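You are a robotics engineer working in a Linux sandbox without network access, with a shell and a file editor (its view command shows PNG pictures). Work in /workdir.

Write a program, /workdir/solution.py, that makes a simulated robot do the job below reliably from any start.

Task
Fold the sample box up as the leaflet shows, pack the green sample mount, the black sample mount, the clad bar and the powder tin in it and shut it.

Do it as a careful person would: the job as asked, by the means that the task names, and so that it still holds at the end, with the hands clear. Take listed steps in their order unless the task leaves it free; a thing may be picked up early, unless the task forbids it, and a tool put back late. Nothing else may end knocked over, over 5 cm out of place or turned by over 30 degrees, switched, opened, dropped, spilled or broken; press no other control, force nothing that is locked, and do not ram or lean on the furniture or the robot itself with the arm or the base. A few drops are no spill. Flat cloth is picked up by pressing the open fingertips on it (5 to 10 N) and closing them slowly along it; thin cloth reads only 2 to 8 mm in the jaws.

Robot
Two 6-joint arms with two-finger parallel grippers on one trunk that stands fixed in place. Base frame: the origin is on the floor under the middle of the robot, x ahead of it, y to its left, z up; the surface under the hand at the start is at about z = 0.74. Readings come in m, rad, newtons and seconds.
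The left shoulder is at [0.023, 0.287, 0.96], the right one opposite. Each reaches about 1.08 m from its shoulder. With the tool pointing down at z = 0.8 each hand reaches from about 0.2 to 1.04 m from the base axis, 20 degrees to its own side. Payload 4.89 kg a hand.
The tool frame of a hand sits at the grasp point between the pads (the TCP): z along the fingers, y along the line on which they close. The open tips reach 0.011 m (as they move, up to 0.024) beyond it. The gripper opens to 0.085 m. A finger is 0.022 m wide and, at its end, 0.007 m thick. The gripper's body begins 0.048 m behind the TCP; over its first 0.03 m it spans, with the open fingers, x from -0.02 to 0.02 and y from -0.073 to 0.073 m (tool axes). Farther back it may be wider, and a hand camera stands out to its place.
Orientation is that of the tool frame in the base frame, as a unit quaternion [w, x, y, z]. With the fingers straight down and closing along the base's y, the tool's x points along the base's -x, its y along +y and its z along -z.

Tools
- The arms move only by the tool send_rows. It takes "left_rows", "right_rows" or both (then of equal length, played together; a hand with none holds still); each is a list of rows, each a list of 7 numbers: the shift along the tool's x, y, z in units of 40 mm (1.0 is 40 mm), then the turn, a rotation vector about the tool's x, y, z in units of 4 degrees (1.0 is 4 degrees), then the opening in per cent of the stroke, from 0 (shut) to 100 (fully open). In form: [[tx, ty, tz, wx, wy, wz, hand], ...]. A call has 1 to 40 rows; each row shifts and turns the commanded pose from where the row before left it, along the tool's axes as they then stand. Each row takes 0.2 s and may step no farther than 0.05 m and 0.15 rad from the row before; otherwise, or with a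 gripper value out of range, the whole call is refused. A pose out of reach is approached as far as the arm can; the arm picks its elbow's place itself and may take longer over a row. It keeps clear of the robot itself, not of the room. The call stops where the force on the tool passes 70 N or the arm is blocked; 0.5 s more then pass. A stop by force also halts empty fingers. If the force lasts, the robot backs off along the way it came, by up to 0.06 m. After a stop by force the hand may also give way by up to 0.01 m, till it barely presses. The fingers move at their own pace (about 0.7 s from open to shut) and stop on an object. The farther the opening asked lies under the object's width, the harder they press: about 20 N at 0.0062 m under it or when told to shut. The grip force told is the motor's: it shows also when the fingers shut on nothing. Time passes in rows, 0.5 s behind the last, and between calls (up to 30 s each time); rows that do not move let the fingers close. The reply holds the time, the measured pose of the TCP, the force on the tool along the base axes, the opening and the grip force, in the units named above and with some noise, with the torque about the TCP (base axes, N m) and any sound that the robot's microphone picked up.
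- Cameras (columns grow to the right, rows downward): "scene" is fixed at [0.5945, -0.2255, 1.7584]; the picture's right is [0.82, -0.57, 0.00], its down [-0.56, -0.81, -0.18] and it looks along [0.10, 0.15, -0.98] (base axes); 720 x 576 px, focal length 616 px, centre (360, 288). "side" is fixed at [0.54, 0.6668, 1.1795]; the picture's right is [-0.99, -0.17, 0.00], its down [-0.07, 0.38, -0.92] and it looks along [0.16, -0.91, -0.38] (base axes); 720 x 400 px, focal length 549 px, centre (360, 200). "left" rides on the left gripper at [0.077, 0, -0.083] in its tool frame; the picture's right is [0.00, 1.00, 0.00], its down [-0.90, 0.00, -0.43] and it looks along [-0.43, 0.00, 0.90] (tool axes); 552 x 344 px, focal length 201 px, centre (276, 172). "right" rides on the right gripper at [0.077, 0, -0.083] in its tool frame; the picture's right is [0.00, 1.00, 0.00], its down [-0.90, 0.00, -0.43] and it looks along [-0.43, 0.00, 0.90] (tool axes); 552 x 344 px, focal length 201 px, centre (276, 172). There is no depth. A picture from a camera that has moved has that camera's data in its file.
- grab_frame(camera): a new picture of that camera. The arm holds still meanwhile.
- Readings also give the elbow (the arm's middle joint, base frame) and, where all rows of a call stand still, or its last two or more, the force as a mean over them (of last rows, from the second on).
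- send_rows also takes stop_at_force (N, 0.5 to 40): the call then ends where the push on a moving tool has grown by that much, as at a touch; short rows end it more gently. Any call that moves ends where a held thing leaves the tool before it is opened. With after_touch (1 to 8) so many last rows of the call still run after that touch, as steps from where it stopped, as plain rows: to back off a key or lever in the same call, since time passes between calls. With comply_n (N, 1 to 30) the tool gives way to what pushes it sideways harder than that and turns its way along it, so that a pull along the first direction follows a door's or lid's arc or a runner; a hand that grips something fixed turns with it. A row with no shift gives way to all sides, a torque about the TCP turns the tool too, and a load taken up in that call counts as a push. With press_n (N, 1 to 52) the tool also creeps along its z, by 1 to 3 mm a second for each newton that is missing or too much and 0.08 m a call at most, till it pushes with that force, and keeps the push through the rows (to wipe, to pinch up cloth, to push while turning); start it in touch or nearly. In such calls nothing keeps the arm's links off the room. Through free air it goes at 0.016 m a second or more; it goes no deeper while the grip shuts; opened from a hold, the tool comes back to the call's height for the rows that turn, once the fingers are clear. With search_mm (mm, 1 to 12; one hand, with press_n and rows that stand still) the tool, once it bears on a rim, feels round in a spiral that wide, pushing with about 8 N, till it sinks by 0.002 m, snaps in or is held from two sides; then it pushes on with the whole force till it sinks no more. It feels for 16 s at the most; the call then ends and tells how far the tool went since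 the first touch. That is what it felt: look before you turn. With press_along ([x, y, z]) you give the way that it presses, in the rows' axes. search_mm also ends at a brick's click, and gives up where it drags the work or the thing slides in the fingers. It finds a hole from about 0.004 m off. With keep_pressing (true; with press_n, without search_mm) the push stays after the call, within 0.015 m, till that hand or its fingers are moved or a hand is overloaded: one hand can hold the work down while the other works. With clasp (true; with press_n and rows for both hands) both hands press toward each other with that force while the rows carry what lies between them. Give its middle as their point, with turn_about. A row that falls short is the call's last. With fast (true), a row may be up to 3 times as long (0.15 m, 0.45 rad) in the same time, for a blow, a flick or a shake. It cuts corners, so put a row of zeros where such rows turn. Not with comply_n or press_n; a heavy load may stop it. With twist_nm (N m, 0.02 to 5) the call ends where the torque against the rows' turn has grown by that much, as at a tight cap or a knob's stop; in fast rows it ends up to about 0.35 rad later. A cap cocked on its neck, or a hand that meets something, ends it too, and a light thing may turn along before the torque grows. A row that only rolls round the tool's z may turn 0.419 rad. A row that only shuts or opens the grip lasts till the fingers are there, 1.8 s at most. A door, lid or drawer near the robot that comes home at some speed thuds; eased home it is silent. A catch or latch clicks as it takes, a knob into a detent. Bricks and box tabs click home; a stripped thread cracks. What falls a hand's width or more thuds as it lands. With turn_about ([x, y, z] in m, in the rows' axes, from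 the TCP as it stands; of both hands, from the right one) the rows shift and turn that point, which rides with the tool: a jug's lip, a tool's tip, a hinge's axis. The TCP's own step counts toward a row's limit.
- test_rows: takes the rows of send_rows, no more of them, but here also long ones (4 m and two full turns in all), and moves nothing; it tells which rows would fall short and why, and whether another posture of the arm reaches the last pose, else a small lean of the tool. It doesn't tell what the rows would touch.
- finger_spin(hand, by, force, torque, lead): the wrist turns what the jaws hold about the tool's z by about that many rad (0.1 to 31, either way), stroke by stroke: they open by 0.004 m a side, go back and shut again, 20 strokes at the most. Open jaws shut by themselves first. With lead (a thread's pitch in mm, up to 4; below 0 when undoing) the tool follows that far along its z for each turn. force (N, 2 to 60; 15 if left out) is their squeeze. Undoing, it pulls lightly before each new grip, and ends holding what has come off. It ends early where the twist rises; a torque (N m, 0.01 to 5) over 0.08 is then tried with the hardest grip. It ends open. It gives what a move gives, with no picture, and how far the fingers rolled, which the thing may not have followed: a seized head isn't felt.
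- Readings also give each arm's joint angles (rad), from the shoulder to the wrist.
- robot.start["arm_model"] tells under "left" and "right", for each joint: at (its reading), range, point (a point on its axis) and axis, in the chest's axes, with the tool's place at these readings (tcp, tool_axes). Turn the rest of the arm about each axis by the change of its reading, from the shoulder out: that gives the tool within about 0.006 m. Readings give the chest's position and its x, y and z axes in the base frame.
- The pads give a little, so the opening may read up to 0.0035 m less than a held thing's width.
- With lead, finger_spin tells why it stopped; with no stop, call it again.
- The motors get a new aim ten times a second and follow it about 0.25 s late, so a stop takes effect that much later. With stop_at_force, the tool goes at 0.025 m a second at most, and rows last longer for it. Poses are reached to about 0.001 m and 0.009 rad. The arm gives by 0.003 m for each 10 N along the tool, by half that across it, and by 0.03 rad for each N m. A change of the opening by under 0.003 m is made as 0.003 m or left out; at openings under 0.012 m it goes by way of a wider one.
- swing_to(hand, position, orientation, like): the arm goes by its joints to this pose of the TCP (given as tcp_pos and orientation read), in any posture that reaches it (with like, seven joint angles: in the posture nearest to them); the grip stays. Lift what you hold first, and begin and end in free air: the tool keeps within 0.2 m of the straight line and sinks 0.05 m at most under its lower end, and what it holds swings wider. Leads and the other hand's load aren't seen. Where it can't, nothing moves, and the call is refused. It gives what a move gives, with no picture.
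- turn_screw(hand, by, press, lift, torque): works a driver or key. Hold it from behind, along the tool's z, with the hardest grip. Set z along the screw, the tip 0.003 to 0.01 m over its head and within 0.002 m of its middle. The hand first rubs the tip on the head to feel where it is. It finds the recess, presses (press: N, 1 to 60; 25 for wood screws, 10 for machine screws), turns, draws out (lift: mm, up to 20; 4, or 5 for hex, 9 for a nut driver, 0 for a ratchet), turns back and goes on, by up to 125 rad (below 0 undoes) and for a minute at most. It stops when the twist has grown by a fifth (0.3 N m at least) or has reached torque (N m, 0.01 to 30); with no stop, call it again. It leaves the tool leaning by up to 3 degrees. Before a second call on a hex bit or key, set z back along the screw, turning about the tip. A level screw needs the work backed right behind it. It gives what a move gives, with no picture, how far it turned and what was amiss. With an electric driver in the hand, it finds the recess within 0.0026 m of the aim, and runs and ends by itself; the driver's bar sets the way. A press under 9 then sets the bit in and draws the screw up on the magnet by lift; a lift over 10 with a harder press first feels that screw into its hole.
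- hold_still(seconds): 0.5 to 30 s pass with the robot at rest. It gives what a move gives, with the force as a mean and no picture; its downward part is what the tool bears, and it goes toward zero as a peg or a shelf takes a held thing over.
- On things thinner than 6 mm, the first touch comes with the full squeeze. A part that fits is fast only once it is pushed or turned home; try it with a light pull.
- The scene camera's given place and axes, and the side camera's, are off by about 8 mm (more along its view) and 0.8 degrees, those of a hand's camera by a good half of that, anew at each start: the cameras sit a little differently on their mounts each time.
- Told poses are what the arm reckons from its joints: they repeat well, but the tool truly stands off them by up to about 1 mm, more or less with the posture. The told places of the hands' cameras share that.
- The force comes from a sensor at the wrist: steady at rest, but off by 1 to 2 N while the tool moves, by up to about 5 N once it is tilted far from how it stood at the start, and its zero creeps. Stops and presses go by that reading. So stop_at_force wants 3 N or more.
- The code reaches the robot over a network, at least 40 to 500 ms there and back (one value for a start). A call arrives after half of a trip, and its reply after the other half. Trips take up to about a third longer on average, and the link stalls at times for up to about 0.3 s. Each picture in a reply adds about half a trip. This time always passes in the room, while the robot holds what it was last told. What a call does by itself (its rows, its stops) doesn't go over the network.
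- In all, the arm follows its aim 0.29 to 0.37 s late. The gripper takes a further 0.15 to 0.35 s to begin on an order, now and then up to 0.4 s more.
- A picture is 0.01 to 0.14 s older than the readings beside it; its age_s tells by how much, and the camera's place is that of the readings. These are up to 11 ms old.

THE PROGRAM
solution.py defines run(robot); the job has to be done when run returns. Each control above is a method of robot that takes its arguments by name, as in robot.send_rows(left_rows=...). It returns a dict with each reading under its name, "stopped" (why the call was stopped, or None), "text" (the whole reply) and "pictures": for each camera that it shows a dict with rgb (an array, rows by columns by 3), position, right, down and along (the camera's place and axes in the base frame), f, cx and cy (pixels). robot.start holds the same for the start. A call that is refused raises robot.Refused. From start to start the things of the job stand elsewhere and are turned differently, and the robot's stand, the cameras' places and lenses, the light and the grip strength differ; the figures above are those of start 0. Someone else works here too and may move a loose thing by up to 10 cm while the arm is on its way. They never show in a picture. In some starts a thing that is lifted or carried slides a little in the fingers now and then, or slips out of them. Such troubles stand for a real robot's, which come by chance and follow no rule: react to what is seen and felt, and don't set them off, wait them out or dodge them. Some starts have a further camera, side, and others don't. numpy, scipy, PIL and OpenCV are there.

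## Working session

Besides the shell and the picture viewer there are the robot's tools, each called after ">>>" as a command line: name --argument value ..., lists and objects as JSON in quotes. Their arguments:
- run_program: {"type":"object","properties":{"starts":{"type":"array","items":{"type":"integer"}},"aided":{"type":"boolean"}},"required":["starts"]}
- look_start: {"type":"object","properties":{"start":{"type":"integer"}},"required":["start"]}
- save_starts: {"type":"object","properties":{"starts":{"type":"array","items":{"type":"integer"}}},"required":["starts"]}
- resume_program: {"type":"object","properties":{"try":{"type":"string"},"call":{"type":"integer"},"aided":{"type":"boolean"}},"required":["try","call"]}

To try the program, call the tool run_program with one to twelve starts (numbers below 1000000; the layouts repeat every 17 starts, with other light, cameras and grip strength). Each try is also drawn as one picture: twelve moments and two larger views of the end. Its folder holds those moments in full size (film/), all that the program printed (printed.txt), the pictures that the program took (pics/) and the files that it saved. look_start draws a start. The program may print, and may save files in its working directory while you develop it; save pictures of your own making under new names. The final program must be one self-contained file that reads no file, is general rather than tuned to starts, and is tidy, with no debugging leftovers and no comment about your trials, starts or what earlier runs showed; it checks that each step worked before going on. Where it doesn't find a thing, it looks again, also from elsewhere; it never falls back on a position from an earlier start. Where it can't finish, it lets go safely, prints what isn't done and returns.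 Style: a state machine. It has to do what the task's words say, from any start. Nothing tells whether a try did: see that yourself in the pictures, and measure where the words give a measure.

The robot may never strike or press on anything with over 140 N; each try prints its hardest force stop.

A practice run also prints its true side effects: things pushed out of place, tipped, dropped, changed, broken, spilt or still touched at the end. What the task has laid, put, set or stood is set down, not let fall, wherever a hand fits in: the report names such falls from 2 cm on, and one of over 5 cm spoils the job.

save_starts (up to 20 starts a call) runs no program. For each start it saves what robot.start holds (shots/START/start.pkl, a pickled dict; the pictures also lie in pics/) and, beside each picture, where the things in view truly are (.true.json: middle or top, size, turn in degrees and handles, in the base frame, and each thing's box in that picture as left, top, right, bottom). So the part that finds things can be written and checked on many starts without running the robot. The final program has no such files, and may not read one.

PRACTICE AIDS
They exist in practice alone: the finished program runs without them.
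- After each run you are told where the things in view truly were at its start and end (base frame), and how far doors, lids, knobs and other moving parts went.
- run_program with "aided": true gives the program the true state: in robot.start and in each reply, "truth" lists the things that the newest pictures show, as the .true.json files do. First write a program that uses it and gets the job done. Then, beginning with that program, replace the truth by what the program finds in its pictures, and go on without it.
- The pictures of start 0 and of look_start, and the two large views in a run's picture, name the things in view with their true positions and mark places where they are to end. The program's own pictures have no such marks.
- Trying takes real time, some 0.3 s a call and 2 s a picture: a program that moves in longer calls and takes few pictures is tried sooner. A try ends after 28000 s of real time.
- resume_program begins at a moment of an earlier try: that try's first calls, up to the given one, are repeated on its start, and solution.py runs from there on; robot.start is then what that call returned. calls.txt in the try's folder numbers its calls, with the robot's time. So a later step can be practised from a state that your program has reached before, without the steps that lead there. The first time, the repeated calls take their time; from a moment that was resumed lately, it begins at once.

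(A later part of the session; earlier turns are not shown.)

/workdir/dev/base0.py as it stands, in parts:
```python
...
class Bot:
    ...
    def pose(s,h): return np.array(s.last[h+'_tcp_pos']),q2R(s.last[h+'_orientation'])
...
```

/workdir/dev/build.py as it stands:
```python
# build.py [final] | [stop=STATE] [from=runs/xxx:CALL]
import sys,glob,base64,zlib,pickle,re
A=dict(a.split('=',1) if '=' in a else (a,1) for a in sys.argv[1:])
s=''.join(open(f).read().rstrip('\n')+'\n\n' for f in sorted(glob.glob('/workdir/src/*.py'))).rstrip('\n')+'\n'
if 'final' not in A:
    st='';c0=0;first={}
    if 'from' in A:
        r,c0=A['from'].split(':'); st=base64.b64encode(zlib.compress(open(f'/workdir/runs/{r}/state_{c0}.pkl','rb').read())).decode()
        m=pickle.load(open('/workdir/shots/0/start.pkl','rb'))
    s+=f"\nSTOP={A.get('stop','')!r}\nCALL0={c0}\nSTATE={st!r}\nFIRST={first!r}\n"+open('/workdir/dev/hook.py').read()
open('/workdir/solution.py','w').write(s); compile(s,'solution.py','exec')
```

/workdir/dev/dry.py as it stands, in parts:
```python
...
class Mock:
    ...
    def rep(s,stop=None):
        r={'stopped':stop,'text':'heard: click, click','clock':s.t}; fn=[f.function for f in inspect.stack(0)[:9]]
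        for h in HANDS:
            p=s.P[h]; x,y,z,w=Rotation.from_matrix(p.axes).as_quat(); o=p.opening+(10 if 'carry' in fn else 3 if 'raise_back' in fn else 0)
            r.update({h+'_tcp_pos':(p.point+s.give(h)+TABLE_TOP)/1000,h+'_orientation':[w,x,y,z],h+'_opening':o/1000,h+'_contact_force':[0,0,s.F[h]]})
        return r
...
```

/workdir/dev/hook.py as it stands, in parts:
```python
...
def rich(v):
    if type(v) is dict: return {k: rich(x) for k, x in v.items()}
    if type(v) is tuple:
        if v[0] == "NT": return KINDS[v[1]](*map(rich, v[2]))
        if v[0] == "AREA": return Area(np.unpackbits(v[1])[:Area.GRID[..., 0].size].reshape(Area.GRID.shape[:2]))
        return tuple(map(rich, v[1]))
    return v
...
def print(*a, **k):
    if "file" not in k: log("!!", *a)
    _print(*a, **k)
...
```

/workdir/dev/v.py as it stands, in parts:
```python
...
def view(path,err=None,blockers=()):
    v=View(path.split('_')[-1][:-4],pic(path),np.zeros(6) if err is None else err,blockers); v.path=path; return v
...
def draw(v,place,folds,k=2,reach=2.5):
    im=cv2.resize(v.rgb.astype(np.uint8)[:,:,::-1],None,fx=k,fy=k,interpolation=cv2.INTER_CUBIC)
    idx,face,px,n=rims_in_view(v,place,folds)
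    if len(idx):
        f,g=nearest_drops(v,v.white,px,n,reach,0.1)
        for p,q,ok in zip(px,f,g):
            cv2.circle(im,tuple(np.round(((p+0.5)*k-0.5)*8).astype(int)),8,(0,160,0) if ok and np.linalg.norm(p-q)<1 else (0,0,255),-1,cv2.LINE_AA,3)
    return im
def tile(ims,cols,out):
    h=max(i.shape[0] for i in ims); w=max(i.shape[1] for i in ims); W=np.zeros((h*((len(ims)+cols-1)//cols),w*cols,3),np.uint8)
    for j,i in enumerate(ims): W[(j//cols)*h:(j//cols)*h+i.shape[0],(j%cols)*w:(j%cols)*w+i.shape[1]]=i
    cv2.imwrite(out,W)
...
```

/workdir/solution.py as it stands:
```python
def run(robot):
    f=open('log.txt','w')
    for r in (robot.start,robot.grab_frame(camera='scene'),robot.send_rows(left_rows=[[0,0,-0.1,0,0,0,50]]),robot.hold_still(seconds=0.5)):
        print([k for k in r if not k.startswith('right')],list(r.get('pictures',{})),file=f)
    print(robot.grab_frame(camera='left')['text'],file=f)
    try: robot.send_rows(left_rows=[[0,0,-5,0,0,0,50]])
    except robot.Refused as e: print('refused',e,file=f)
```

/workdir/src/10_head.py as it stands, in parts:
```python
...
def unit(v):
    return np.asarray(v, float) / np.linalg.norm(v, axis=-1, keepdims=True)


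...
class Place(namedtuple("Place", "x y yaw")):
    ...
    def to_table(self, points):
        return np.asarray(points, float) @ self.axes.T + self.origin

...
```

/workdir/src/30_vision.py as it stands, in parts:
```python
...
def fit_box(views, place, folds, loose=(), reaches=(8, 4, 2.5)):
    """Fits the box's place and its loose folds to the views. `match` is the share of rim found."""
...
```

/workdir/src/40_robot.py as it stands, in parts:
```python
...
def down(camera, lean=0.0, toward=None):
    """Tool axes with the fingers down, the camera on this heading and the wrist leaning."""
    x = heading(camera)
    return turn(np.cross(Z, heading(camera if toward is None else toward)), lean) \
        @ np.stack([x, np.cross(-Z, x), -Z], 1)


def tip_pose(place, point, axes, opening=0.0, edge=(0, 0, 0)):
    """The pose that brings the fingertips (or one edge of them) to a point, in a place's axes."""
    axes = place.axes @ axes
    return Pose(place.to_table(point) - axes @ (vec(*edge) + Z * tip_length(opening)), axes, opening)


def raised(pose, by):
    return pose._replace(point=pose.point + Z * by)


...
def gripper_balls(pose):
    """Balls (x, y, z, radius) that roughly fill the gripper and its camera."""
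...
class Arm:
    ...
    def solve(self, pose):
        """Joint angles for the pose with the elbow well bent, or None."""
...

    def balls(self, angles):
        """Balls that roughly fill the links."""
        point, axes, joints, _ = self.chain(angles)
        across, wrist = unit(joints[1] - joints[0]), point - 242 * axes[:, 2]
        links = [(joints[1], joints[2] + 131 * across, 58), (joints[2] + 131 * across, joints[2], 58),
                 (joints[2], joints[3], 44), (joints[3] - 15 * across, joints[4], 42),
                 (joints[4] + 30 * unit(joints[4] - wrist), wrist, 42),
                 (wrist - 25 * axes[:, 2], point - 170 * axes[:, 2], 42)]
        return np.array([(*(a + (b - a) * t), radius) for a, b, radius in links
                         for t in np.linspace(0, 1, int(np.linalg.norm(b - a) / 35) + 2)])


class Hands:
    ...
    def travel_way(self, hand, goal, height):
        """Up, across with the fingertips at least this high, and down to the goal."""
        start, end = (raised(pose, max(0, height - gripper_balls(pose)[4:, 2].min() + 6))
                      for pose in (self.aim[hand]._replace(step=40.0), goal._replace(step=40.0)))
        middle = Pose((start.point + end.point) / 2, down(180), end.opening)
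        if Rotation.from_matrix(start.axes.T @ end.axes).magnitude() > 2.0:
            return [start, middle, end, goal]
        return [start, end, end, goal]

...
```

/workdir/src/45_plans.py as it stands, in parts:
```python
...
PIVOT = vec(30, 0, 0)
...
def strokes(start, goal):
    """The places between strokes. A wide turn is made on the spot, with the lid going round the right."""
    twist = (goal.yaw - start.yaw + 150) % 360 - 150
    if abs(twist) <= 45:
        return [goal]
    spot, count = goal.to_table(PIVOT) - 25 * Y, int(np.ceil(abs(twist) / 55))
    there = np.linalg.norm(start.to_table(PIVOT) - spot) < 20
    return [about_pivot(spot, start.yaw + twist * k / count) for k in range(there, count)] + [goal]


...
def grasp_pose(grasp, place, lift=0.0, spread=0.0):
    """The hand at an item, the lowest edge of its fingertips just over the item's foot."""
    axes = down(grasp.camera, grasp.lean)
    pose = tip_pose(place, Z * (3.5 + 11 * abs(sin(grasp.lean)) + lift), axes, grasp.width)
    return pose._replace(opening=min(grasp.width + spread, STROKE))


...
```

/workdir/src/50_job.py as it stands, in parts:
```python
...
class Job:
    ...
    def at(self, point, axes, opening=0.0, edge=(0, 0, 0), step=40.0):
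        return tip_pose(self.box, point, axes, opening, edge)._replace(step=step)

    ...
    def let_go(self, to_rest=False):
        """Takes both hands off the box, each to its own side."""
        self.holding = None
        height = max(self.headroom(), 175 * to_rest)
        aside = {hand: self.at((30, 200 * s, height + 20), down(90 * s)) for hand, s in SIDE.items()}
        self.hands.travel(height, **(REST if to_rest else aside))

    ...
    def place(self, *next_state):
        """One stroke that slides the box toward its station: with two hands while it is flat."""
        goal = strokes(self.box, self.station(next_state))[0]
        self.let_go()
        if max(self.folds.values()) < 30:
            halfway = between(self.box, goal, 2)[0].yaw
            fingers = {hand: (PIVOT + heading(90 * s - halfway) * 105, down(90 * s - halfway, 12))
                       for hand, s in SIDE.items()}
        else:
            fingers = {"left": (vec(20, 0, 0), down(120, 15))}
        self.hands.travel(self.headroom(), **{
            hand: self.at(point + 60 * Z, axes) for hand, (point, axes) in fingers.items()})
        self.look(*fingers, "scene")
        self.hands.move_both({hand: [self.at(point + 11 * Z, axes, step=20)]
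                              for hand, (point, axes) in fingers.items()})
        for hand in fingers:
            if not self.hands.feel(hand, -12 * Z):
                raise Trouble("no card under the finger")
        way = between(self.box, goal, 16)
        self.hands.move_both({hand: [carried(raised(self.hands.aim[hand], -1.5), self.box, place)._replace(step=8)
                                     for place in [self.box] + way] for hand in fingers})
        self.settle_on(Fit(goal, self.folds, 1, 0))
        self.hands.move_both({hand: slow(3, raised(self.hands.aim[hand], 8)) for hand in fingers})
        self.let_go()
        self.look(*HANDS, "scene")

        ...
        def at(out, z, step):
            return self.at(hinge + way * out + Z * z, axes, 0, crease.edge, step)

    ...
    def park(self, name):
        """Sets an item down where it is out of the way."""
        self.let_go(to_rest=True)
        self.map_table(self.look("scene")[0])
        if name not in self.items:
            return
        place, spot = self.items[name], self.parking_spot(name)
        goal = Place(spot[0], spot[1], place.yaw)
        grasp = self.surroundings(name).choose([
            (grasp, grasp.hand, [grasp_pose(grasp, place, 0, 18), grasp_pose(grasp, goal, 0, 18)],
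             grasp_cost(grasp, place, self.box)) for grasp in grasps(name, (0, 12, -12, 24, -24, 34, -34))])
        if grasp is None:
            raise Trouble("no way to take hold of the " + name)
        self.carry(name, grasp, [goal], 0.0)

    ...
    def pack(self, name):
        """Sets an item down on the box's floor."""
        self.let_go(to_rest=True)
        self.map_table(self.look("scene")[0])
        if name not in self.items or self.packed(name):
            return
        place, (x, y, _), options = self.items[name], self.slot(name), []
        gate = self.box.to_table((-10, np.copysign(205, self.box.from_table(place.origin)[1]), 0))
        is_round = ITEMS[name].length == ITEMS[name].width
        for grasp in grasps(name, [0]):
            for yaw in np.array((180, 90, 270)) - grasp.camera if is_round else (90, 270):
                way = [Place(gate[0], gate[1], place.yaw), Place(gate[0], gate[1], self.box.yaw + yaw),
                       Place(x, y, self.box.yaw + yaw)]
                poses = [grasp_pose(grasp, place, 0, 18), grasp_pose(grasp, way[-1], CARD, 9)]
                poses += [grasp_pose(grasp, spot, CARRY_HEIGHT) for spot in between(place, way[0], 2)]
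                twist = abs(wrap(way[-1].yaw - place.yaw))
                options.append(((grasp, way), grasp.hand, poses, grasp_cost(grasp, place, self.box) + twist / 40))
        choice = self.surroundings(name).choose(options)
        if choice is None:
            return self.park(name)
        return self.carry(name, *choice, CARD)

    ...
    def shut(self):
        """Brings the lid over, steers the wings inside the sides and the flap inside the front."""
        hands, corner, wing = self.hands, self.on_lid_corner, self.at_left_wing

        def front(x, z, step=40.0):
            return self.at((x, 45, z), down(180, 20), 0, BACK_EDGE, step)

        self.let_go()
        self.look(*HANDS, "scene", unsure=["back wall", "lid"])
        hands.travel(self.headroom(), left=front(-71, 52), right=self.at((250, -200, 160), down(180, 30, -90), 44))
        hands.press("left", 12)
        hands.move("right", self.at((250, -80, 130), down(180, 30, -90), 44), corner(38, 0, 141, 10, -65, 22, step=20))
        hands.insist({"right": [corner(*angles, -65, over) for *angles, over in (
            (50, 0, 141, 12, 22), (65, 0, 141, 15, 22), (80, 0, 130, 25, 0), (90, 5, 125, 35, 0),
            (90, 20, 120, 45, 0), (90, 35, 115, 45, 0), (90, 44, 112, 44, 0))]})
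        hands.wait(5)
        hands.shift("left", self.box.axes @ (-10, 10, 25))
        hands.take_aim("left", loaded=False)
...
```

```bash
cd /workdir && python3 - <<'E'
def sub(f,*pairs):
    s=open(f).read()
    for a,b in zip(pairs[::2],pairs[1::2]):
        assert s.count(a)==1,(a,s.count(a)); s=s.replace(a,b)
    open(f,'w').write(s)
open('dev/sub.py','w').write('''def sub(f,*pairs):
    f='/workdir/'+f; s=open(f).read()
    for a,b in zip(pairs[::2],pairs[1::2]):
        assert s.count(a)==1,(a,s.count(a)); s=s.replace(a,b)
    open(f,'w').write(s)
''')
sub('src/45_plans.py','there = np.linalg.norm(start.to_table(PIVOT) - spot) < 20','there = int(np.linalg.norm(start.to_table(PIVOT) - spot) < 20)')
sub('src/40_robot.py','''        start, end = (raised(pose, max(0, height - gripper_balls(pose)[4:, 2].min() + 6))
''','''        start, end = (self.arms[hand].within_reach(raised(pose, max(0, height + 6 - gripper_balls(pose)[4:, 2].min())))
''','''    def balls(self, angles):
        """Balls that roughly fill the links."""''','''    def within_reach(self, pose):
        """The pose, drawn back toward the shoulder as far as it takes to reach it."""
        back = unit((self.points[0] - pose.point) * (1, 1, 0))
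        drawn = (pose._replace(point=pose.point + back * by) for by in range(0, 160, 20))
        return next((near for near in drawn if self.solve(near) is not None), pose)

    def balls(self, angles):
        """Balls that roughly fill the links."""''')
sub('src/50_job.py','down(90 * s - halfway, 12))','down(90 * s - halfway, 15, 145 * s - halfway))',
'right=self.at((250, -200, 160), down(180, 30, -90), 44))','right=self.at((250, -90, 160), down(180, 30, -90), 44))',
'poses = [grasp_pose(grasp, place, 0, 18), grasp_pose(grasp, way[-1], CARD, 9)]','poses = [grasp_pose(grasp, place, lift, 18) for lift in (0, 75)] + [grasp_pose(grasp, way[-1], CARD, 9)]',
'[grasp_pose(grasp, place, 0, 18), grasp_pose(grasp, goal, 0, 18)],','[grasp_pose(grasp, spot, lift, 18) for spot in (place, goal) for lift in (0, 75)],')
E
(python3 dev/dry.py 2 4 9 0 1 5 6 7 > /tmp/a.txt 2>&1 & python3 dev/dry.py 15 10 12 13 16 > /tmp/b.txt 2>&1; wait); cat /tmp/a.txt /tmp/b.txt | grep -v "^The box" | sed "s/'roll_front.arms': 2//; s/'shut.arms': 6//; s/np.float64//; s/raise_back//" | cut -c1-330
```

```text
2 ((550.0),) 659 s 10 park black [l 40 -180 0>691,60] place place  place [l 40 -150 0>623,-118] [l 40 -180 0>676,-113] [r 28 157 0>684,-181] [r 47 -180 0>630,-184]
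     {'place/elbow l': -1.0, , '/elbow r': 0.47, }
4 ((400.0),) 737 s 12 park black [l 40 -180 0>509,68] park clad bar [r 60 -158 0>669,-460] place place place place place  [l 40 -180 0>498,-118] [l 40 -180 0>551,-113] [r 28 112 0>559,-181] [r 47 -180 0>505,-184]
     {'place/elbow l': -1.0, 'place/arms': -83, , }
9 ((500.0),) 649 s 11 park black [l 40 -180 0>641,54] place  [l 40 -180 0>573,-118] [l 40 -180 0>626,-113] [r 28 -146 -34>681,-410] [r 28 -146 0>634,-181] [r 47 -180 0>580,-184]
     {, '/elbow r': 0.47, }
0 ((500.0),) 600 s 11 place  [l 40 -180 0>573,-118] [l 40 -180 0>626,-113] [r 28 91 0>634,-181] [r 47 -180 0>580,-184]
     {, '/elbow r': 0.47, }
1 ((500.0),) 624 s 9 park black [l 40 -180 0>697,62] place  [l 40 -180 0>573,-118] [l 40 -180 0>626,-113] [r 28 142 0>634,-181] [r 47 -180 0>580,-184]
     {, '/elbow r': 0.47, }
5 ((500.0),) 674 s 16 park black [l 40 -180 0>713,62] place  [l 40 -180 0>573,-118] [l 40 -180 0>626,-113] [r 28 141 12>569,-410] [r 28 141 0>634,-181] [r 47 90 12>809,-410] [r 47 -180 0>580,-184]
     {'park black/elbow l': 0.34, , '/elbow r': 0.47, }
6 ((500.0),) 619 s 10 park black [l 40 -180 0>681,60] place  [l 40 -180 0>573,-118] [l 40 -180 0>626,-113] [r 28 112 0>634,-181] [r 47 -180 0>580,-184]
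     {, '/elbow r': 0.47, }
7 ((400.0),) 644 s 17 park clad bar [r 28 -116 0>469,-370] place  [l 40 -180 0>498,-118] [l 40 -180 0>551,-113] [r 28 -116 0>559,-181] [r 47 135 12>493,-410] [r 47 -180 0>505,-184]
     {, }
15 ((550.0),) 708 s 13 park green [l 40 -180 0>611,52] park black [l 40 -180 12>739,68] place place  place [l 40 -180 0>623,-118] [l 40 -180 0>676,-113] [r 28 139 12>859,-404] [r 28 139 0>684,-181] [r 47 -180 0>630,-184]
     {'park black/elbow l': 0.43, , '/elbow r': 0.47, }
10 ((400.0),) 669 s 13 park green [l 40 -180 0>453,10] park black [l 40 -180 0>549,18] place  [l 40 -180 0>498,-153] [l 40 -180 0>551,-148] [r 60 115 0>469,-406] [r 28 -155 0>559,-216] [r 47 -180 0>505,-219]
     {, }
12 ((400.0),) 625 s 10 place  [l 40 -180 0>498,-118] [l 40 -180 0>551,-113] [r 28 -155 -12>661,-460] [r 28 -155 0>559,-181] [r 47 -180 0>505,-184]
     {, }
13 ((500.0),) 645 s 10 park green [l 40 -180 0>617,54] park black [l 40 -150 0>721,62] place  [l 40 -180 0>573,-118] [l 40 -180 0>626,-113] [r 28 102 0>634,-181] [r 47 -180 0>580,-184]
     {, '/elbow r': 0.47, }
16 ((500.0),) 605 s 11 place  [l 40 -180 0>573,-118] [l 40 -180 0>626,-113] [r 28 177 0>634,-181] [r 47 -180 0>580,-184]
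     {, '/elbow r': 0.47, }
```

```bash
cd /workdir && python3 - <<'E'
exec(open('dev/sub.py').read())
sub('src/50_job.py','''        aside = {hand: self.at((30, 200 * s, height + 20), down(90 * s)) for hand, s in SIDE.items()}
''','''        x, y, _ = self.box.to_table(PIVOT)
        aside = {hand: tip_pose(TABLE, (min(x, 680), max(y + 200 * s, self.table.wall + 210), height + 20), down(90 * s))
                 for hand, s in SIDE.items()}
''')
E
(python3 dev/dry.py 2 > /tmp/a.txt 2>&1 & python3 dev/dry.py 4 > /tmp/b.txt 2>&1; wait); cat /tmp/a.txt /tmp/b.txt | grep "^  " | cut -c1-330; python3 dev/build.py stop=roll_front
```

```text
     {'roll_front/arms': 2, 'raise_back/elbow r': 0.47, 'shut/arms': 6}
     {'roll_front/arms': 2, 'shut/arms': 6}
```

>>> run_program --starts '[4,2]' --aided true

```text
start 4: the program ran to its end; ended at 338 s after 190 calls; force stops 0; side effects: none; picture: runs/039_start4/film.png
truly, at the start (base frame, m): sample box middle [0.664, -0.212, 0.742], turned 88.0 degrees; green sample mount middle [0.588, 0.11, 0.75], turned 97.0 degrees; sample box inside top [0.663, -0.212, 0.743], turned 88.0 degrees; black sample mount middle [0.634, -0.017, 0.75], turned -150.0 degrees; clad bar middle [0.612, -0.418, 0.749], turned -68.0 degrees; powder tin middle [0.741, -0.423, 0.752], turned -152.0 degrees; outer cone middle [0.63, 0.265, 0.876], turned -90.0 degrees; scrap tray middle [0.71, 0.11, 0.752], turned -90.0 degrees; union nut middle [0.63, 0.265, 0.839], turned -90.0 degrees; sample box right side middle [0.667, -0.101, 0.742], turned to -0.0 degrees (shut 90.0, open 0.0); sample box right back ear middle [0.572, -0.098, 0.742], turned to 0.0 degrees (shut 90.0, open 0.0); sample box right front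 ear middle [0.765, -0.104, 0.742], turned to -0.0 degrees (shut 90.0, open 0.0); sample box left lid wing middle [0.472, -0.308, 0.741], turned to 0.0 degrees (shut 90.0, open 0.0); sample box left back ear middle [0.566, -0.32, 0.742], turned to 0.0 degrees (shut 90.0, open 0.0); sample box right lid wing middle [0.477, -0.105, 0.741], turned to 0.0 degrees (shut 90.0, open 0.0); sample box left side middle [0.661, -0.323, 0.742], turned to -0.0 degrees (shut 90.0, open 0.0)
truly, at the end (base frame, m): sample box middle [0.578, -0.141, 0.742], turned 166.0 degrees; green sample mount middle [0.588, 0.11, 0.75], turned 97.0 degrees; sample box inside top [0.577, -0.143, 0.743], turned 166.0 degrees; black sample mount middle [0.515, 0.069, 0.75], turned -150.0 degrees; clad bar middle [0.673, -0.451, 0.749], turned -71.0 degrees; powder tin middle [0.741, -0.423, 0.752], turned -152.0 degrees; sample box right lid wing middle [0.434, -0.302, 0.742], turned to 0.4 degrees (shut 90.0, open 0.0); sample box right back ear middle [0.447, -0.208, 0.742], turned to 0.7 degrees (shut 90.0, open 0.0); sample box lid flap middle [0.513, -0.407, 0.742], turned to 0.0 degrees (shut 90.0, open 0.0); sample box lid middle [0.534, -0.323, 0.741], turned to -0.0 degrees (shut 90.0, open 0.0); outer cone middle [0.63, 0.265, 0.876], turned -90.0 degrees; union nut middle [0.63, 0.265, 0.839], turned -90.0 degrees; burnt lens middle [0.6, 0.405, 0.748], turned -90.0 degrees; sample box back wall middle [0.555, -0.235, 0.742], turned to -0.0 degrees (shut 90.0, open 0.0); sample box right side middle [0.47, -0.115, 0.742], turned to 0.1 degrees (shut 90.0, open 0.0); sample box left lid wing middle [0.632, -0.35, 0.742], turned to 0.2 degrees (shut 90.0, open 0.0)
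truly, parts that move: sample box right side turns from 90 (shut) to 0 (open) degrees: -0 at the start, -0 to 0.1 on the way, 0.1 at the end; sample box right back ear turns from 90 (shut) to 0 (open) degrees: 0 at the start, 0 to 0.8 on the way, 0.7 at the end; sample box right front ear turns from 90 (shut) to 0 (open) degrees: -0 at the start, -0 to 0.1 on the way, 0.1 at the end; sample box left lid wing turns from 90 (shut) to 0 (open) degrees: 0 at the start, 0 to 0.2 on the way, 0.2 at the end; sample box left back ear turns from 90 (shut) to 0 (open) degrees: 0 at the start, 0 to 0.9 on the way, 0.9 at the end; sample box right lid wing turns from 90 (shut) to 0 (open) degrees: 0 at the start, 0 to 0.4 on the way, 0.4 at the end; sample box left side turns from 90 (shut) to 0 (open) degrees: -0 at the start, -0 to 0.1 on the way, 0.1 at the end; sample box lid flap turns from 90 (shut) to 0 (open) degrees: -0 at the start, -0 to -0 on the way, 0 at the end
place crease right side: the box is not as expected
place crease right side: the box is not as expected
place crease right side: the box is not as expected
Gave up at 'park clad bar'. Not done: folding the box, packing the green sample mount, packing the black sample mount, packing the clad bar, packing the powder tin, shutting the box.

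start 2: the program ran to its end; ended at 362 s after 197 calls; force stops 0; side effects: none; picture: runs/039_start2/film.png
truly, at the start (base frame, m): sample box middle [0.758, -0.214, 0.741], turned -112.0 degrees; green sample mount middle [0.767, 0.147, 0.75], turned 20.0 degrees; sample box inside top [0.759, -0.214, 0.743], turned -112.0 degrees; black sample mount middle [0.692, -0.015, 0.75], turned -55.0 degrees; clad bar middle [0.674, -0.387, 0.749], turned -23.0 degrees; powder tin middle [0.852, -0.468, 0.752], turned -11.0 degrees; outer cone middle [0.78, 0.265, 0.876], turned -90.0 degrees; union nut middle [0.78, 0.265, 0.839], turned -90.0 degrees; sample box left front ear middle [0.71, -0.074, 0.741], turned to 0.0 degrees (shut 90.0, open 0.0); sample box right front ear middle [0.625, -0.279, 0.741], turned to 0.0 degrees (shut 90.0, open 0.0); sample box inner wall middle [0.627, -0.16, 0.741], turned to 0.0 degrees (shut 90.0, open 0.0); sample box wall top middle [0.647, -0.168, 0.741], turned to 0.0 degrees (shut 90.0, open 0.0); sample box front wall middle [0.669, -0.177, 0.741], turned to -0.0 degrees (shut 90.0, open 0.0); scrap tray middle [0.86, 0.11, 0.752], turned -90.0 degrees; sample box left side middle [0.8, -0.111, 0.741], turned to 0.0 degrees (shut 90.0, open 0.0); sample box right side middle [0.715, -0.316, 0.741], turned to 0.0 degrees (shut 90.0, open 0.0)
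truly, at the end (base frame, m): sample box middle [0.648, -0.17, 0.741], turned -85.0 degrees; green sample mount middle [0.767, 0.147, 0.75], turned 20.0 degrees; sample box inside top [0.65, -0.17, 0.743], turned -85.0 degrees; black sample mount middle [0.682, 0.058, 0.75], turned -56.0 degrees; clad bar middle [0.674, -0.387, 0.749], turned -23.0 degrees; powder tin middle [0.852, -0.468, 0.752], turned -11.0 degrees; sample box right front ear middle [0.561, -0.278, 0.761], turned to -19.1 degrees (shut 90.0, open 0.0); sample box inner wall middle [0.507, -0.182, 0.742], turned to -0.0 degrees (shut 90.0, open 0.0); sample box wall top middle [0.529, -0.18, 0.742], turned to -0.0 degrees (shut 90.0, open 0.0); sample box front wall middle [0.552, -0.178, 0.742], turned to 0.1 degrees (shut 90.0, open 0.0); sample box right side middle [0.656, -0.262, 0.761], turned to 88.1 degrees (shut 90.0, open 0.0); sample box left front ear middle [0.572, -0.11, 0.76], turned to 96.1 degrees (shut 90.0, open 0.0)
truly, parts that move: sample box left front ear turns from 90 (shut) to 0 (open) degrees: 0 at the start, -68.5 to 165 on the way, 96.1 at the end; sample box right front ear turns from 90 (shut) to 0 (open) degrees: 0 at the start, -41.7 to 0.1 on the way, -19.1 at the end; sample box inner wall turns from 90 (shut) to 0 (open) degrees: 0 at the start, 0 to 0 on the way, -0 at the end; sample box wall top turns from 90 (shut) to 0 (open) degrees: 0 at the start, 0 to 0 on the way, -0 at the end; sample box front wall turns from 90 (shut) to 0 (open) degrees: -0 at the start, -0 to 0.1 on the way, 0.1 at the end; sample box left side turns from 90 (shut) to 0 (open) degrees: 0 at the start, 0 to 157.3 on the way, 92.3 at the end; sample box right side turns from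 90 (shut) to 0 (open) degrees: 0 at the start, 0 to 149.7 on the way, 88.1 at the end; sample box back wall turns from 90 (shut) to 0 (open) degrees: -0 at the start, -0 to 0.4 on the way, -0 at the end
place crease right side: the box is not as expected
crease left side: the box is not as expected
Gave up at 'crease left side'. Not done: folding the box, packing the green sample mount, packing the black sample mount, packing the clad bar, packing the powder tin, shutting the box.
```

```bash
cd /workdir && grep -v '^#' runs/039_start4/log.txt | cut -c1-210 | head -42; echo; grep -v '^#' runs/039_start2/log.txt | cut -c1-170 | tail -n +9
```

```text
== after #0 next ('survey',) box None cpu 1 true 
   items#13 scene green [587.5 112.    0. ] miss 2.1 powde [ 740.5 -423.5    0. ] miss 0.7 clad  [ 613. -419.  111.] miss 1.4 black [633.5 -17.    0. ] miss 0.5
   table [ 397. -636.   36.] miss [-0. -0.] 0.4 {'left': [-0.4, 5.9, -6.6, -0.1, 0.1, 0.3], 'right': [-4.3, -3.4, 2.2, 0.4, -0.2, 0.0], 'scene': [-2.2, 3.5, 5.3, -0.0, 0.4, 0.3]}
== after #13 next ('park', 'clad bar') box [ 664.  -212.   178.4] cpu 4 true 
   look#15 match 1.00 doubt 0.10 moved [0. 0.] 0.0 miss [-0. -0.] 0.5
   items#15 scene green [587.5 112.    0. ] miss 2.1 powde [ 740.5 -423.5    0. ] miss 0.7 clad  [ 613. -419.  111.] miss 1.4 black [633.5 -17.    0. ] miss 0.5
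   carry clad bar ('right', 60, 90, 0) [ 674. -451.  111.]
   items#17 right green [587.5 112.    0. ] miss 2.1 powde [ 740.5 -423.5    0. ] miss 0.7 black [633.5 -17.    0. ] miss 0.5 clad  [ 613. -418.  111.] miss 1.0
   items#26 right green [587.5 112.    0. ] miss 2.1 powde [ 740.5 -423.5    0. ] miss 0.7 black [633.5 -17.    0. ] miss 0.5 clad  [ 672.  -453.5  111. ] miss 1.8
== after #26 next ('park', 'black sample mount') box [ 664.  -212.   178.5] cpu 6 true 
   look#28 match 1.00 doubt 0.10 moved [ 0. -0.] 0.0 miss [-0. -0.] 0.5
   items#28 scene green [587.5 112.    0. ] miss 2.1 powde [ 740.5 -423.5    0. ] miss 0.7 clad  [ 674. -453.  111.] miss 1.4 black [633.5 -16.5   0. ] miss 0.7
   carry black sample mount ('left', 40, 180, 0) [514.  69.   0.]
   items#30 left green [587.5 112.    0. ] miss 2.1 powde [ 740.5 -423.5    0. ] miss 0.7 clad  [ 674. -453.  111.] miss 1.4 black [633.5 -18.    0. ] miss 1.1
   items#39 left green [587.5 112.    0. ] miss 2.1 powde [ 740.5 -423.5    0. ] miss 0.7 clad  [ 674. -453.  111.] miss 1.4 black [515.   68.5   0. ] miss 0.5
== after #39 next ('place', 'crease', 'right side') box [ 664.  -212.   178.5] cpu 9 true 
   look#44 match 0.95 doubt 0.07 moved [-0.   0.2] -0.0 miss [-0.1  0.1] 0.4
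   look#53 match 0.94 doubt 0.08 moved [21.  -8.7] -1.0 miss [-0.1  0.1] 0.5
== after #53 next ('place', 'crease', 'right side') box [ 602.9 -181.9  177.5] cpu 10 true 
   look#58 match 0.97 doubt 0.07 moved [0.2 0.2] -0.0 miss [0.1 0.3] 0.4
   look#67 match 0.96 doubt 0.08 moved [ 3.4 -1.3] -0.1 miss [-0.8  0. ] 0.4
== after #67 next ('place', 'crease', 'right side') box [ 585.2 -175.   177.4] cpu 11 true 
   look#72 match 0.95 doubt 0.07 moved [0.4 0.3] -0.0 miss [-0.4  0.3] 0.4
   look#81 match 0.06 doubt 0.35 moved [-0.6 -0.9] -1.5 miss [-16.3   5.7] 16.8
!! place crease right side: the box is not as expected
   look#89 match 0.97 doubt 0.08 moved [-0.2 -0. ] -0.0 miss [-0.8 -0.5] 0.0 ls 1/0 rs 0/0 fw -0/0 wt 1/0 iw 1/0
   items#89 scene green [587.5 112.    0. ] miss 2.1 powde [ 740.5 -423.5    0. ] miss 0.7 black [514.5  70.    0. ] miss 1.1 clad  [ 674. -453.  111.] miss 1.4
== after #89 next ('place', 'crease', 'right side') box [ 588.2 -158.5 -154. ] cpu 18 true lbe:1
   look#94 match 0.95 doubt 0.07 moved [0.5 0.7] 0.1 miss [-0.3  0.1] 0.1
   look#103 match 0.06 doubt 0.49 moved [2.5 3.6] -0.4 miss [-29.9   1.7] 20.6
!! place crease right side: the box is not as expected
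   look#111 match 0.99 doubt 0.08 moved [-0.1  0.2] -0.1 miss [-0.7  0.4] -0.5 ls 2/0 rs 3/0 fw 1/0 wt 0/0 iw -1/0
   items#111 scene green [587.5 112.    0. ] miss 2.1 powde [ 740.5 -423.5    0. ] miss 0.7 black [514.5  70.    0. ] miss 1.1 clad  [ 674. -453.  111.] miss 1.4
== after #111 next ('place', 'crease', 'right side') box [ 589.3 -140.6 -122.5] cpu 26 true lbe:1 rbe:1
   look#116 match 0.92 doubt 0.07 moved [0.2 0.6] 0.0 miss [-0.5  1. ] -0.4
   look#125 match 0.99 doubt 0.07 moved [7.  0.6] -0.4 miss [-1.   0.6] 0.2
== after #125 next ('place', 'crease', 'right side') box [ 575.  -146.4 -122.8] cpu 26 true lbe:1 rbe:1
   look#130 match 0.83 doubt 0.07 moved [0.7 1. ] 0.1 miss [-0.3  1.5] 0.3
   look#139 match 0.07 doubt 0.35 moved [1.9 3.2] 1.2 miss [-29.3   1.3] 25.0
!! place crease right side: the box is not as expected
   look#147 match 0.98 doubt 0.08 moved [0.2 0.2] -0.2 miss [-0.9  0.2] 0.3 ls 0/0 rs -0/0 fw 0/0 wt -0/0 iw -1/0
   items#147 scene green [587.5 112.    0. ] miss 2.1 powde [ 740.5 -423.5    0. ] miss 0.7 black [514.5  70.    0. ] miss 1.1 clad  [ 674.5 -453.   111. ] miss 1.8

   items#26 left green [767. 149.   0.] miss 2.0 powde [ 852.5 -467.5    0. ] miss 0.7 clad  [ 674.  -388.5  157. ] miss 1.5 black [681.   58.5   0. ] miss 1.1
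== after #26 next ('place', 'crease', 'right side') box [ 756.7 -213.2  -22.4] cpu 7 true 
   look#31 match 0.98 doubt 0.06 moved [-0.1 -0.1] 0.0 miss [-1.4  0.7] -0.4
   look#40 match 0.08 doubt 0.51 moved [-2.8  2.9] -2.1 miss [-32.8   5.9] 7.9
!! place crease right side: the box is not as expected
   look#48 match 0.99 doubt 0.10 moved [-0.1  0. ] 0.0 miss [-1.   0.6] 0.3 ls -0/0 rs -0/0 fw -1/0 wt 1/0 iw 2/0
   items#48 scene green [767. 149.   0.] miss 2.0 powde [ 852.5 -467.5    0. ] miss 0.7 clad  [ 674. -388.  158.] miss 1.0 black [681.5  60.5   0. ] miss 2.5
== after #48 next ('place', 'crease', 'right side') box [ 676.  -152.4   -4.7] cpu 14 true 
   look#53 match 0.98 doubt 0.06 moved [ 0.2 -0.3] 0.0 miss [-0.7  0.3] 0.4
   look#62 match 0.99 doubt 0.09 moved [9.7 1.7] -4.8 miss [-1.3  0.7] 0.2
== after #62 next ('crease', 'right side') box [ 656.7 -148.3    0.2] cpu 15 true 
   look#67 match 0.99 doubt 0.07 moved [0.2 0. ] -0.0 miss [-1.2  0.8] 0.2
   look#74 match 0.91 doubt 0.08 moved [ 0.4 -0.2] 0.0 miss [-0.8  0.6] 0.2
   look#90 match 0.77 doubt 0.08 moved [-0.4  0.7] -0.3 miss [-1.1  0.3] -0.1 rs 117/88
== after #90 next ('crease', 'left side') box [ 656.9 -147.7   -0.1] cpu 17 true rfe:-19 rs:88 rbe:-19 lbe:1
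   look#95 match 0.83 doubt 0.08 moved [-2.9  1.1] 0.1 miss [-1.   0.4] -0.0
   look#102 match 0.86 doubt 0.08 moved [ 0.3 -0. ] 0.0 miss [-0.7  0.4] 0.0
   look#118 match 0.75 doubt 0.09 moved [ 0.1 -1.2] 0.2 miss [-0.6  0.1] 0.2 ls 60/88
== after #118 next ('crease', 'left side') box [ 654.4 -147.9    0.2] cpu 18 true rfe:-19 rs:88 rbe:-19 ls:88 lbe:-18 lfe:-18
   look#122 match 0.63 doubt 0.09 moved [-0.1 -0. ] 0.0 miss [-0.7  0.1] 0.2
   look#136 match 0.71 doubt 0.09 moved [-0.2  0.2] -0.0 miss [-0.8  0.3] 0.2 ls 122/94
== after #136 next ('turn_ears', 'left') box [ 654.2 -147.7    0.2] cpu 19 true rfe:-19 rs:88 rbe:-19 ls:94 lbe:-38 lfe:-38
   look#140 match 0.66 doubt 0.09 moved [-0.1 -0. ] 0.0 miss [-0.9  0.3] 0.2
   look#151 match 0.75 doubt 0.08 moved [-2.5 -3.3] 1.0 miss [-1.4  0. ] 0.2 ls 64/87 lbe 103/92 lfe 100/96
== after #151 next ('crease', 'left side') box [ 651.6 -151.     1.2] cpu 21 true rfe:-19 rs:88 rbe:-19 ls:87 lbe:92 lfe:96
   look#155 match 0.73 doubt 0.09 moved [-0.   0.2] -0.0 miss [-1.4  0.2] 0.2
   look#169 match 0.20 doubt 0.23 moved [ 0.6 -4.4] -1.1 miss [-3.8 20.8] -4.9 ls 60/92
!! crease left side: the box is not as expected
   look#177 match 0.80 doubt 0.11 moved [-0.2  0.9] -0.2 miss [-1.5 -0.1] -0.1 ls 125/92 rs 122/88 fw -1/0 wt 2/0 iw 1/0
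   items#177 scene green [767. 149.   0.] miss 2.0 powde [ 852.5 -467.5    0. ] miss 0.7 clad  [ 674. -388.  158.] miss 1.0 black [681.5  60.5   0. ] miss 2.5
== after #177 next ('turn_ears', 'left') box [ 650.5 -170.1    4.9] cpu 27 true rfe:-19 rs:88 rbe:-19 ls:92 lbe:92 lfe:96
   look#182 match 0.77 doubt 0.09 moved [-0.1 -0.1] -0.0 miss [-1.6 -0.2] -0.1
   look#189 match 0.76 doubt 0.09 moved [ 0.4 -0. ] 0.0 miss [-1.2 -0.2] -0.1
   look#194 match 0.79 doubt 0.09 moved [ 0. -0.] 0.0 miss [-1.2 -0.3] -0.0 ls 64/92 lbe 104/92 lfe 100/96
== after #194 next ('crease', 'left side') box [ 650.8 -170.3    5. ] cpu 30 true rfe:-19 rs:88 rbe:-19 ls:92 lbe:92 lfe:96
!! Gave up at 'crease left side'. Not done: folding the box, packing the green sample mount, packing the black sample mount, packing the clad bar, packing the powder tin,
```

```bash
cd /workdir && sed -n '/^#45 /,/^#50 /p;/^#73 /,/^#78 /p' runs/039_start4/log.txt | cut -c1-200; sed -n '/^#75 /,/^#87 /p' runs/039_start2/log.txt | cut -c1-170; cat >> dev/v.py <<'E'
exec(open('/workdir/dev/hook.py').read().split('KINDS =')[1].split('_print =')[0].join(['KINDS =','']))
def state(run,n): return rich(pickle.load(open(f'/workdir/runs/{run}/state_{n}.pkl','rb')))
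def runviews(run,ns,S):
    out=[]
    for n in ns:
        f=glob.glob(f'/workdir/runs/{run}/pics/{n:03d}_*.png')[0]; c=f.split('_')[-1][:-4]
        b=pickle.load(open(f'/workdir/runs/{run}/balls.pkl','rb')).get(n,()) if os.path.exists(f'/workdir/runs/{run}/balls.pkl') else ()
        out.append(view(f,S['errors'][c],b))
    return out
E
cat > dev/t9.py <<'E'
exec(open('/workdir/dev/v.py').read())
S=state('039_start2',151); V=runviews('039_start2',(149,150,151),S)
F={**FLAT,'left side':87,'right side':88,'left back ear':92,'left front ear':96,'right back ear':-19,'right front ear':-19}
f=fit_box(V,S['box'],F); print(f.match)
ims=[draw(v,f.place,F,2) for v in V[:2]]+[draw(V[2],f.place,F,3)[500:1188,500:1604]]
tile(ims,2,'pics/m.png')
E
python3 dev/t9.py
```

```text
#45 95s  |l [32.5 -105.2  10.1] e[-0.5 -0.1 -0.9] F[0 0 0] o0.0 |r [27.8 106.4  9.1] e[0.6 1.4 -1.9] F[0 0 0] o0.0 
#46 96s s |l [32.6 -105.7  4.3] e[-0.4 -0.6 5.3] F[0 0 1] o0.0 stopped in row 4 (left hand): the force on the tool changed by as much 
#47 98s s |r [27.9 106.5  4.9] e[0.7 1.4 5.9] F[0 0 2] o0.0 stopped in row 4 (right hand): the force on the tool changed by as muc 
#48 102s  |l [116.2 -142.1  4. ] e[0.4 -0.1 1.7] F[-2 0 5] o0.0 |r [110.9 70.9  4.4] e[0.2 0.8 1.7] F[-2 2 6] o0.0 
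#49 104s  |l [33.8 -106.2  10.2] e[1.2 -0.6 -0.1] F[-1 0 -1] o0.0 |r [28. 106.6 10.2] e[0.2 0.2 -0.5] F[0 0 0] o0.0 
#50 106s  |l [36.1 -200.1  90.7] e[0.7 -0.2 0.7] F[0 1 0] o0.0 |r [25.2 200.  89.9] e[0.7 0.1 -0.1] F[1 0 0] o0.0 
#73 132s  |l [-7.3 -99.1 12.5] e[0.2 -1.  1.5] F[-1 0 0] o0.0 |r [66.9 98.3 11.1] e[-0.6 0.2 0.1] F[0 0 1] o0.0 
#74 134s s |l [-7.4 -98.9  4.4] e[0.1 -0.8 5.4] F[-1 0 2] o0.0 stopped in row 4 (left hand): the force on the tool changed by as much 
#75 135s s |r [67.6 98.1 4.8] e[0.2 0.1 5.8] F[0 0 2] o0.0 stopped in row 4 (right hand): the force on the tool changed by as muc 
#76 139s  |l [81.4 -95.9  4. ] e[0.8 -0.4 1.7] F[-2 -1 3] o0.0 |r [-11.9 93.6  4.3] e[0.4 -0.1 1.8] F[2 1 5] o0.0 
#77 141s  |l [-7.4 -99.1 11. ] e[-0.1 -0.3 0.7] F[-1 0 0] o0.0 |r [67.6 97.7 11.5] e[0. -0.5 1. ] F[0 0 0] o0.0 
#78 143s  |l [-109.9 -143.2  90.7] e[-0.2 -0.1 0.7] F[0 0 0] o0.0 |r [170. 142.7 91.2] e[0.4 -0.4 1.2] F[0 0 0] o0.0 
#75 131s  |l F[ 0 -1 48] |r [ 0. -148.   6.1] e[0.2 0. 0.1] F[0 0 0] o0.0 
#76 132s s |l F[ 0 -1 48] |r [ 0.4 -147.4  0.4] e[0.6 0.6 4.4] F[-1 -1 2] o0.0 stopped in row 4 (right hand): the force on the tool changed by as muc 
#77 133s  |l F[ 0 -1 48] |r [-0.8 -148.4  4.9] e[-0.8 -0.3 0.5] F[0 0 0] o0.0 
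#78 134s  |l F[ 0 -1 48] |r [-0.5 -148.5  0.7] e[-0.5 -0.6 0.1] F[-1 0 0] o0.0 
#79 136s s |l F[ 0 -1 48] |r [ 0.7 -141.5  0.2] e[0.7 -5.6 -0.4] F[-1 -2 1] o0.0 stopped in row 4 (right hand): the force on the tool changed by as muc 
#80 141s  |l F[-1  0 48] |r [-0.3 -144.4  2. ] e[-0.2 0.1 1.3] F[0 0 0] o0.0 rs:11
#81 146s  |l F[-1  1 48] |r [-0.8 -105.  34.6] e[-0.7 -1.6 0.2] F[1 -4 0] o0.0 rs:88
#82 149s  |l F[ 0  1 48] |r [-0. -62.7 25.7] e[0. -1.1 5.9] F[1 -4 11] o0.0 rfe:-18 rs:143 rbe:-18
#83 153s wait |l [34.6 45.7 3.8] e[-0.3 2.4 18.8] F[0 1 48] o0.0 |r [-0.1 -61.8 25.1] e[-0.1 -0.3 5.3] F[1 -2 9] o0.0 rfe:-24 rbe:-24
#84 154s  |l F[ 0  0 47] |r [-0.1 -60.9 23.5] e[-0.1 0.6 8.1] F[0 1 15] o0.0 rfe:-29 rs:147 rbe:-29
#85 159s wait |l [34.6 45.6 3.9] e[-0.3 2.4 18.8] F[0 1 48] o0.0 |r [0.1 -60.  22.2] e[0.1 1.4 6.8] F[0 2 12] o0.0 rfe:-42 rs:150 rbe:-42
#86 161s  |l F[-1  1 48] |r [-0.2 -68.5 67.5] e[-0.2 0.  2.1] F[0 0 0] o0.0 rfe:-19 rs:88 rbe:-19
#87 162s  |l F[ 0  0 48] |r [-0.6 -132.4  72. ] e[-0.6 -0.9 1.6] F[0 0 0] o0.0 Traceback (most recent call last):
  File "/workdir/dev/t9.py", line 2, in <module>
    S=state('039_start2',151); V=runviews('039_start2',(149,150,151),S)
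                                 ~~~~~~~~^^^^^^^^^^^^^^^^^^^^^^^^^^^^^^
  File "<string>", line 37, in runviews
IndexError: list index out of range
```

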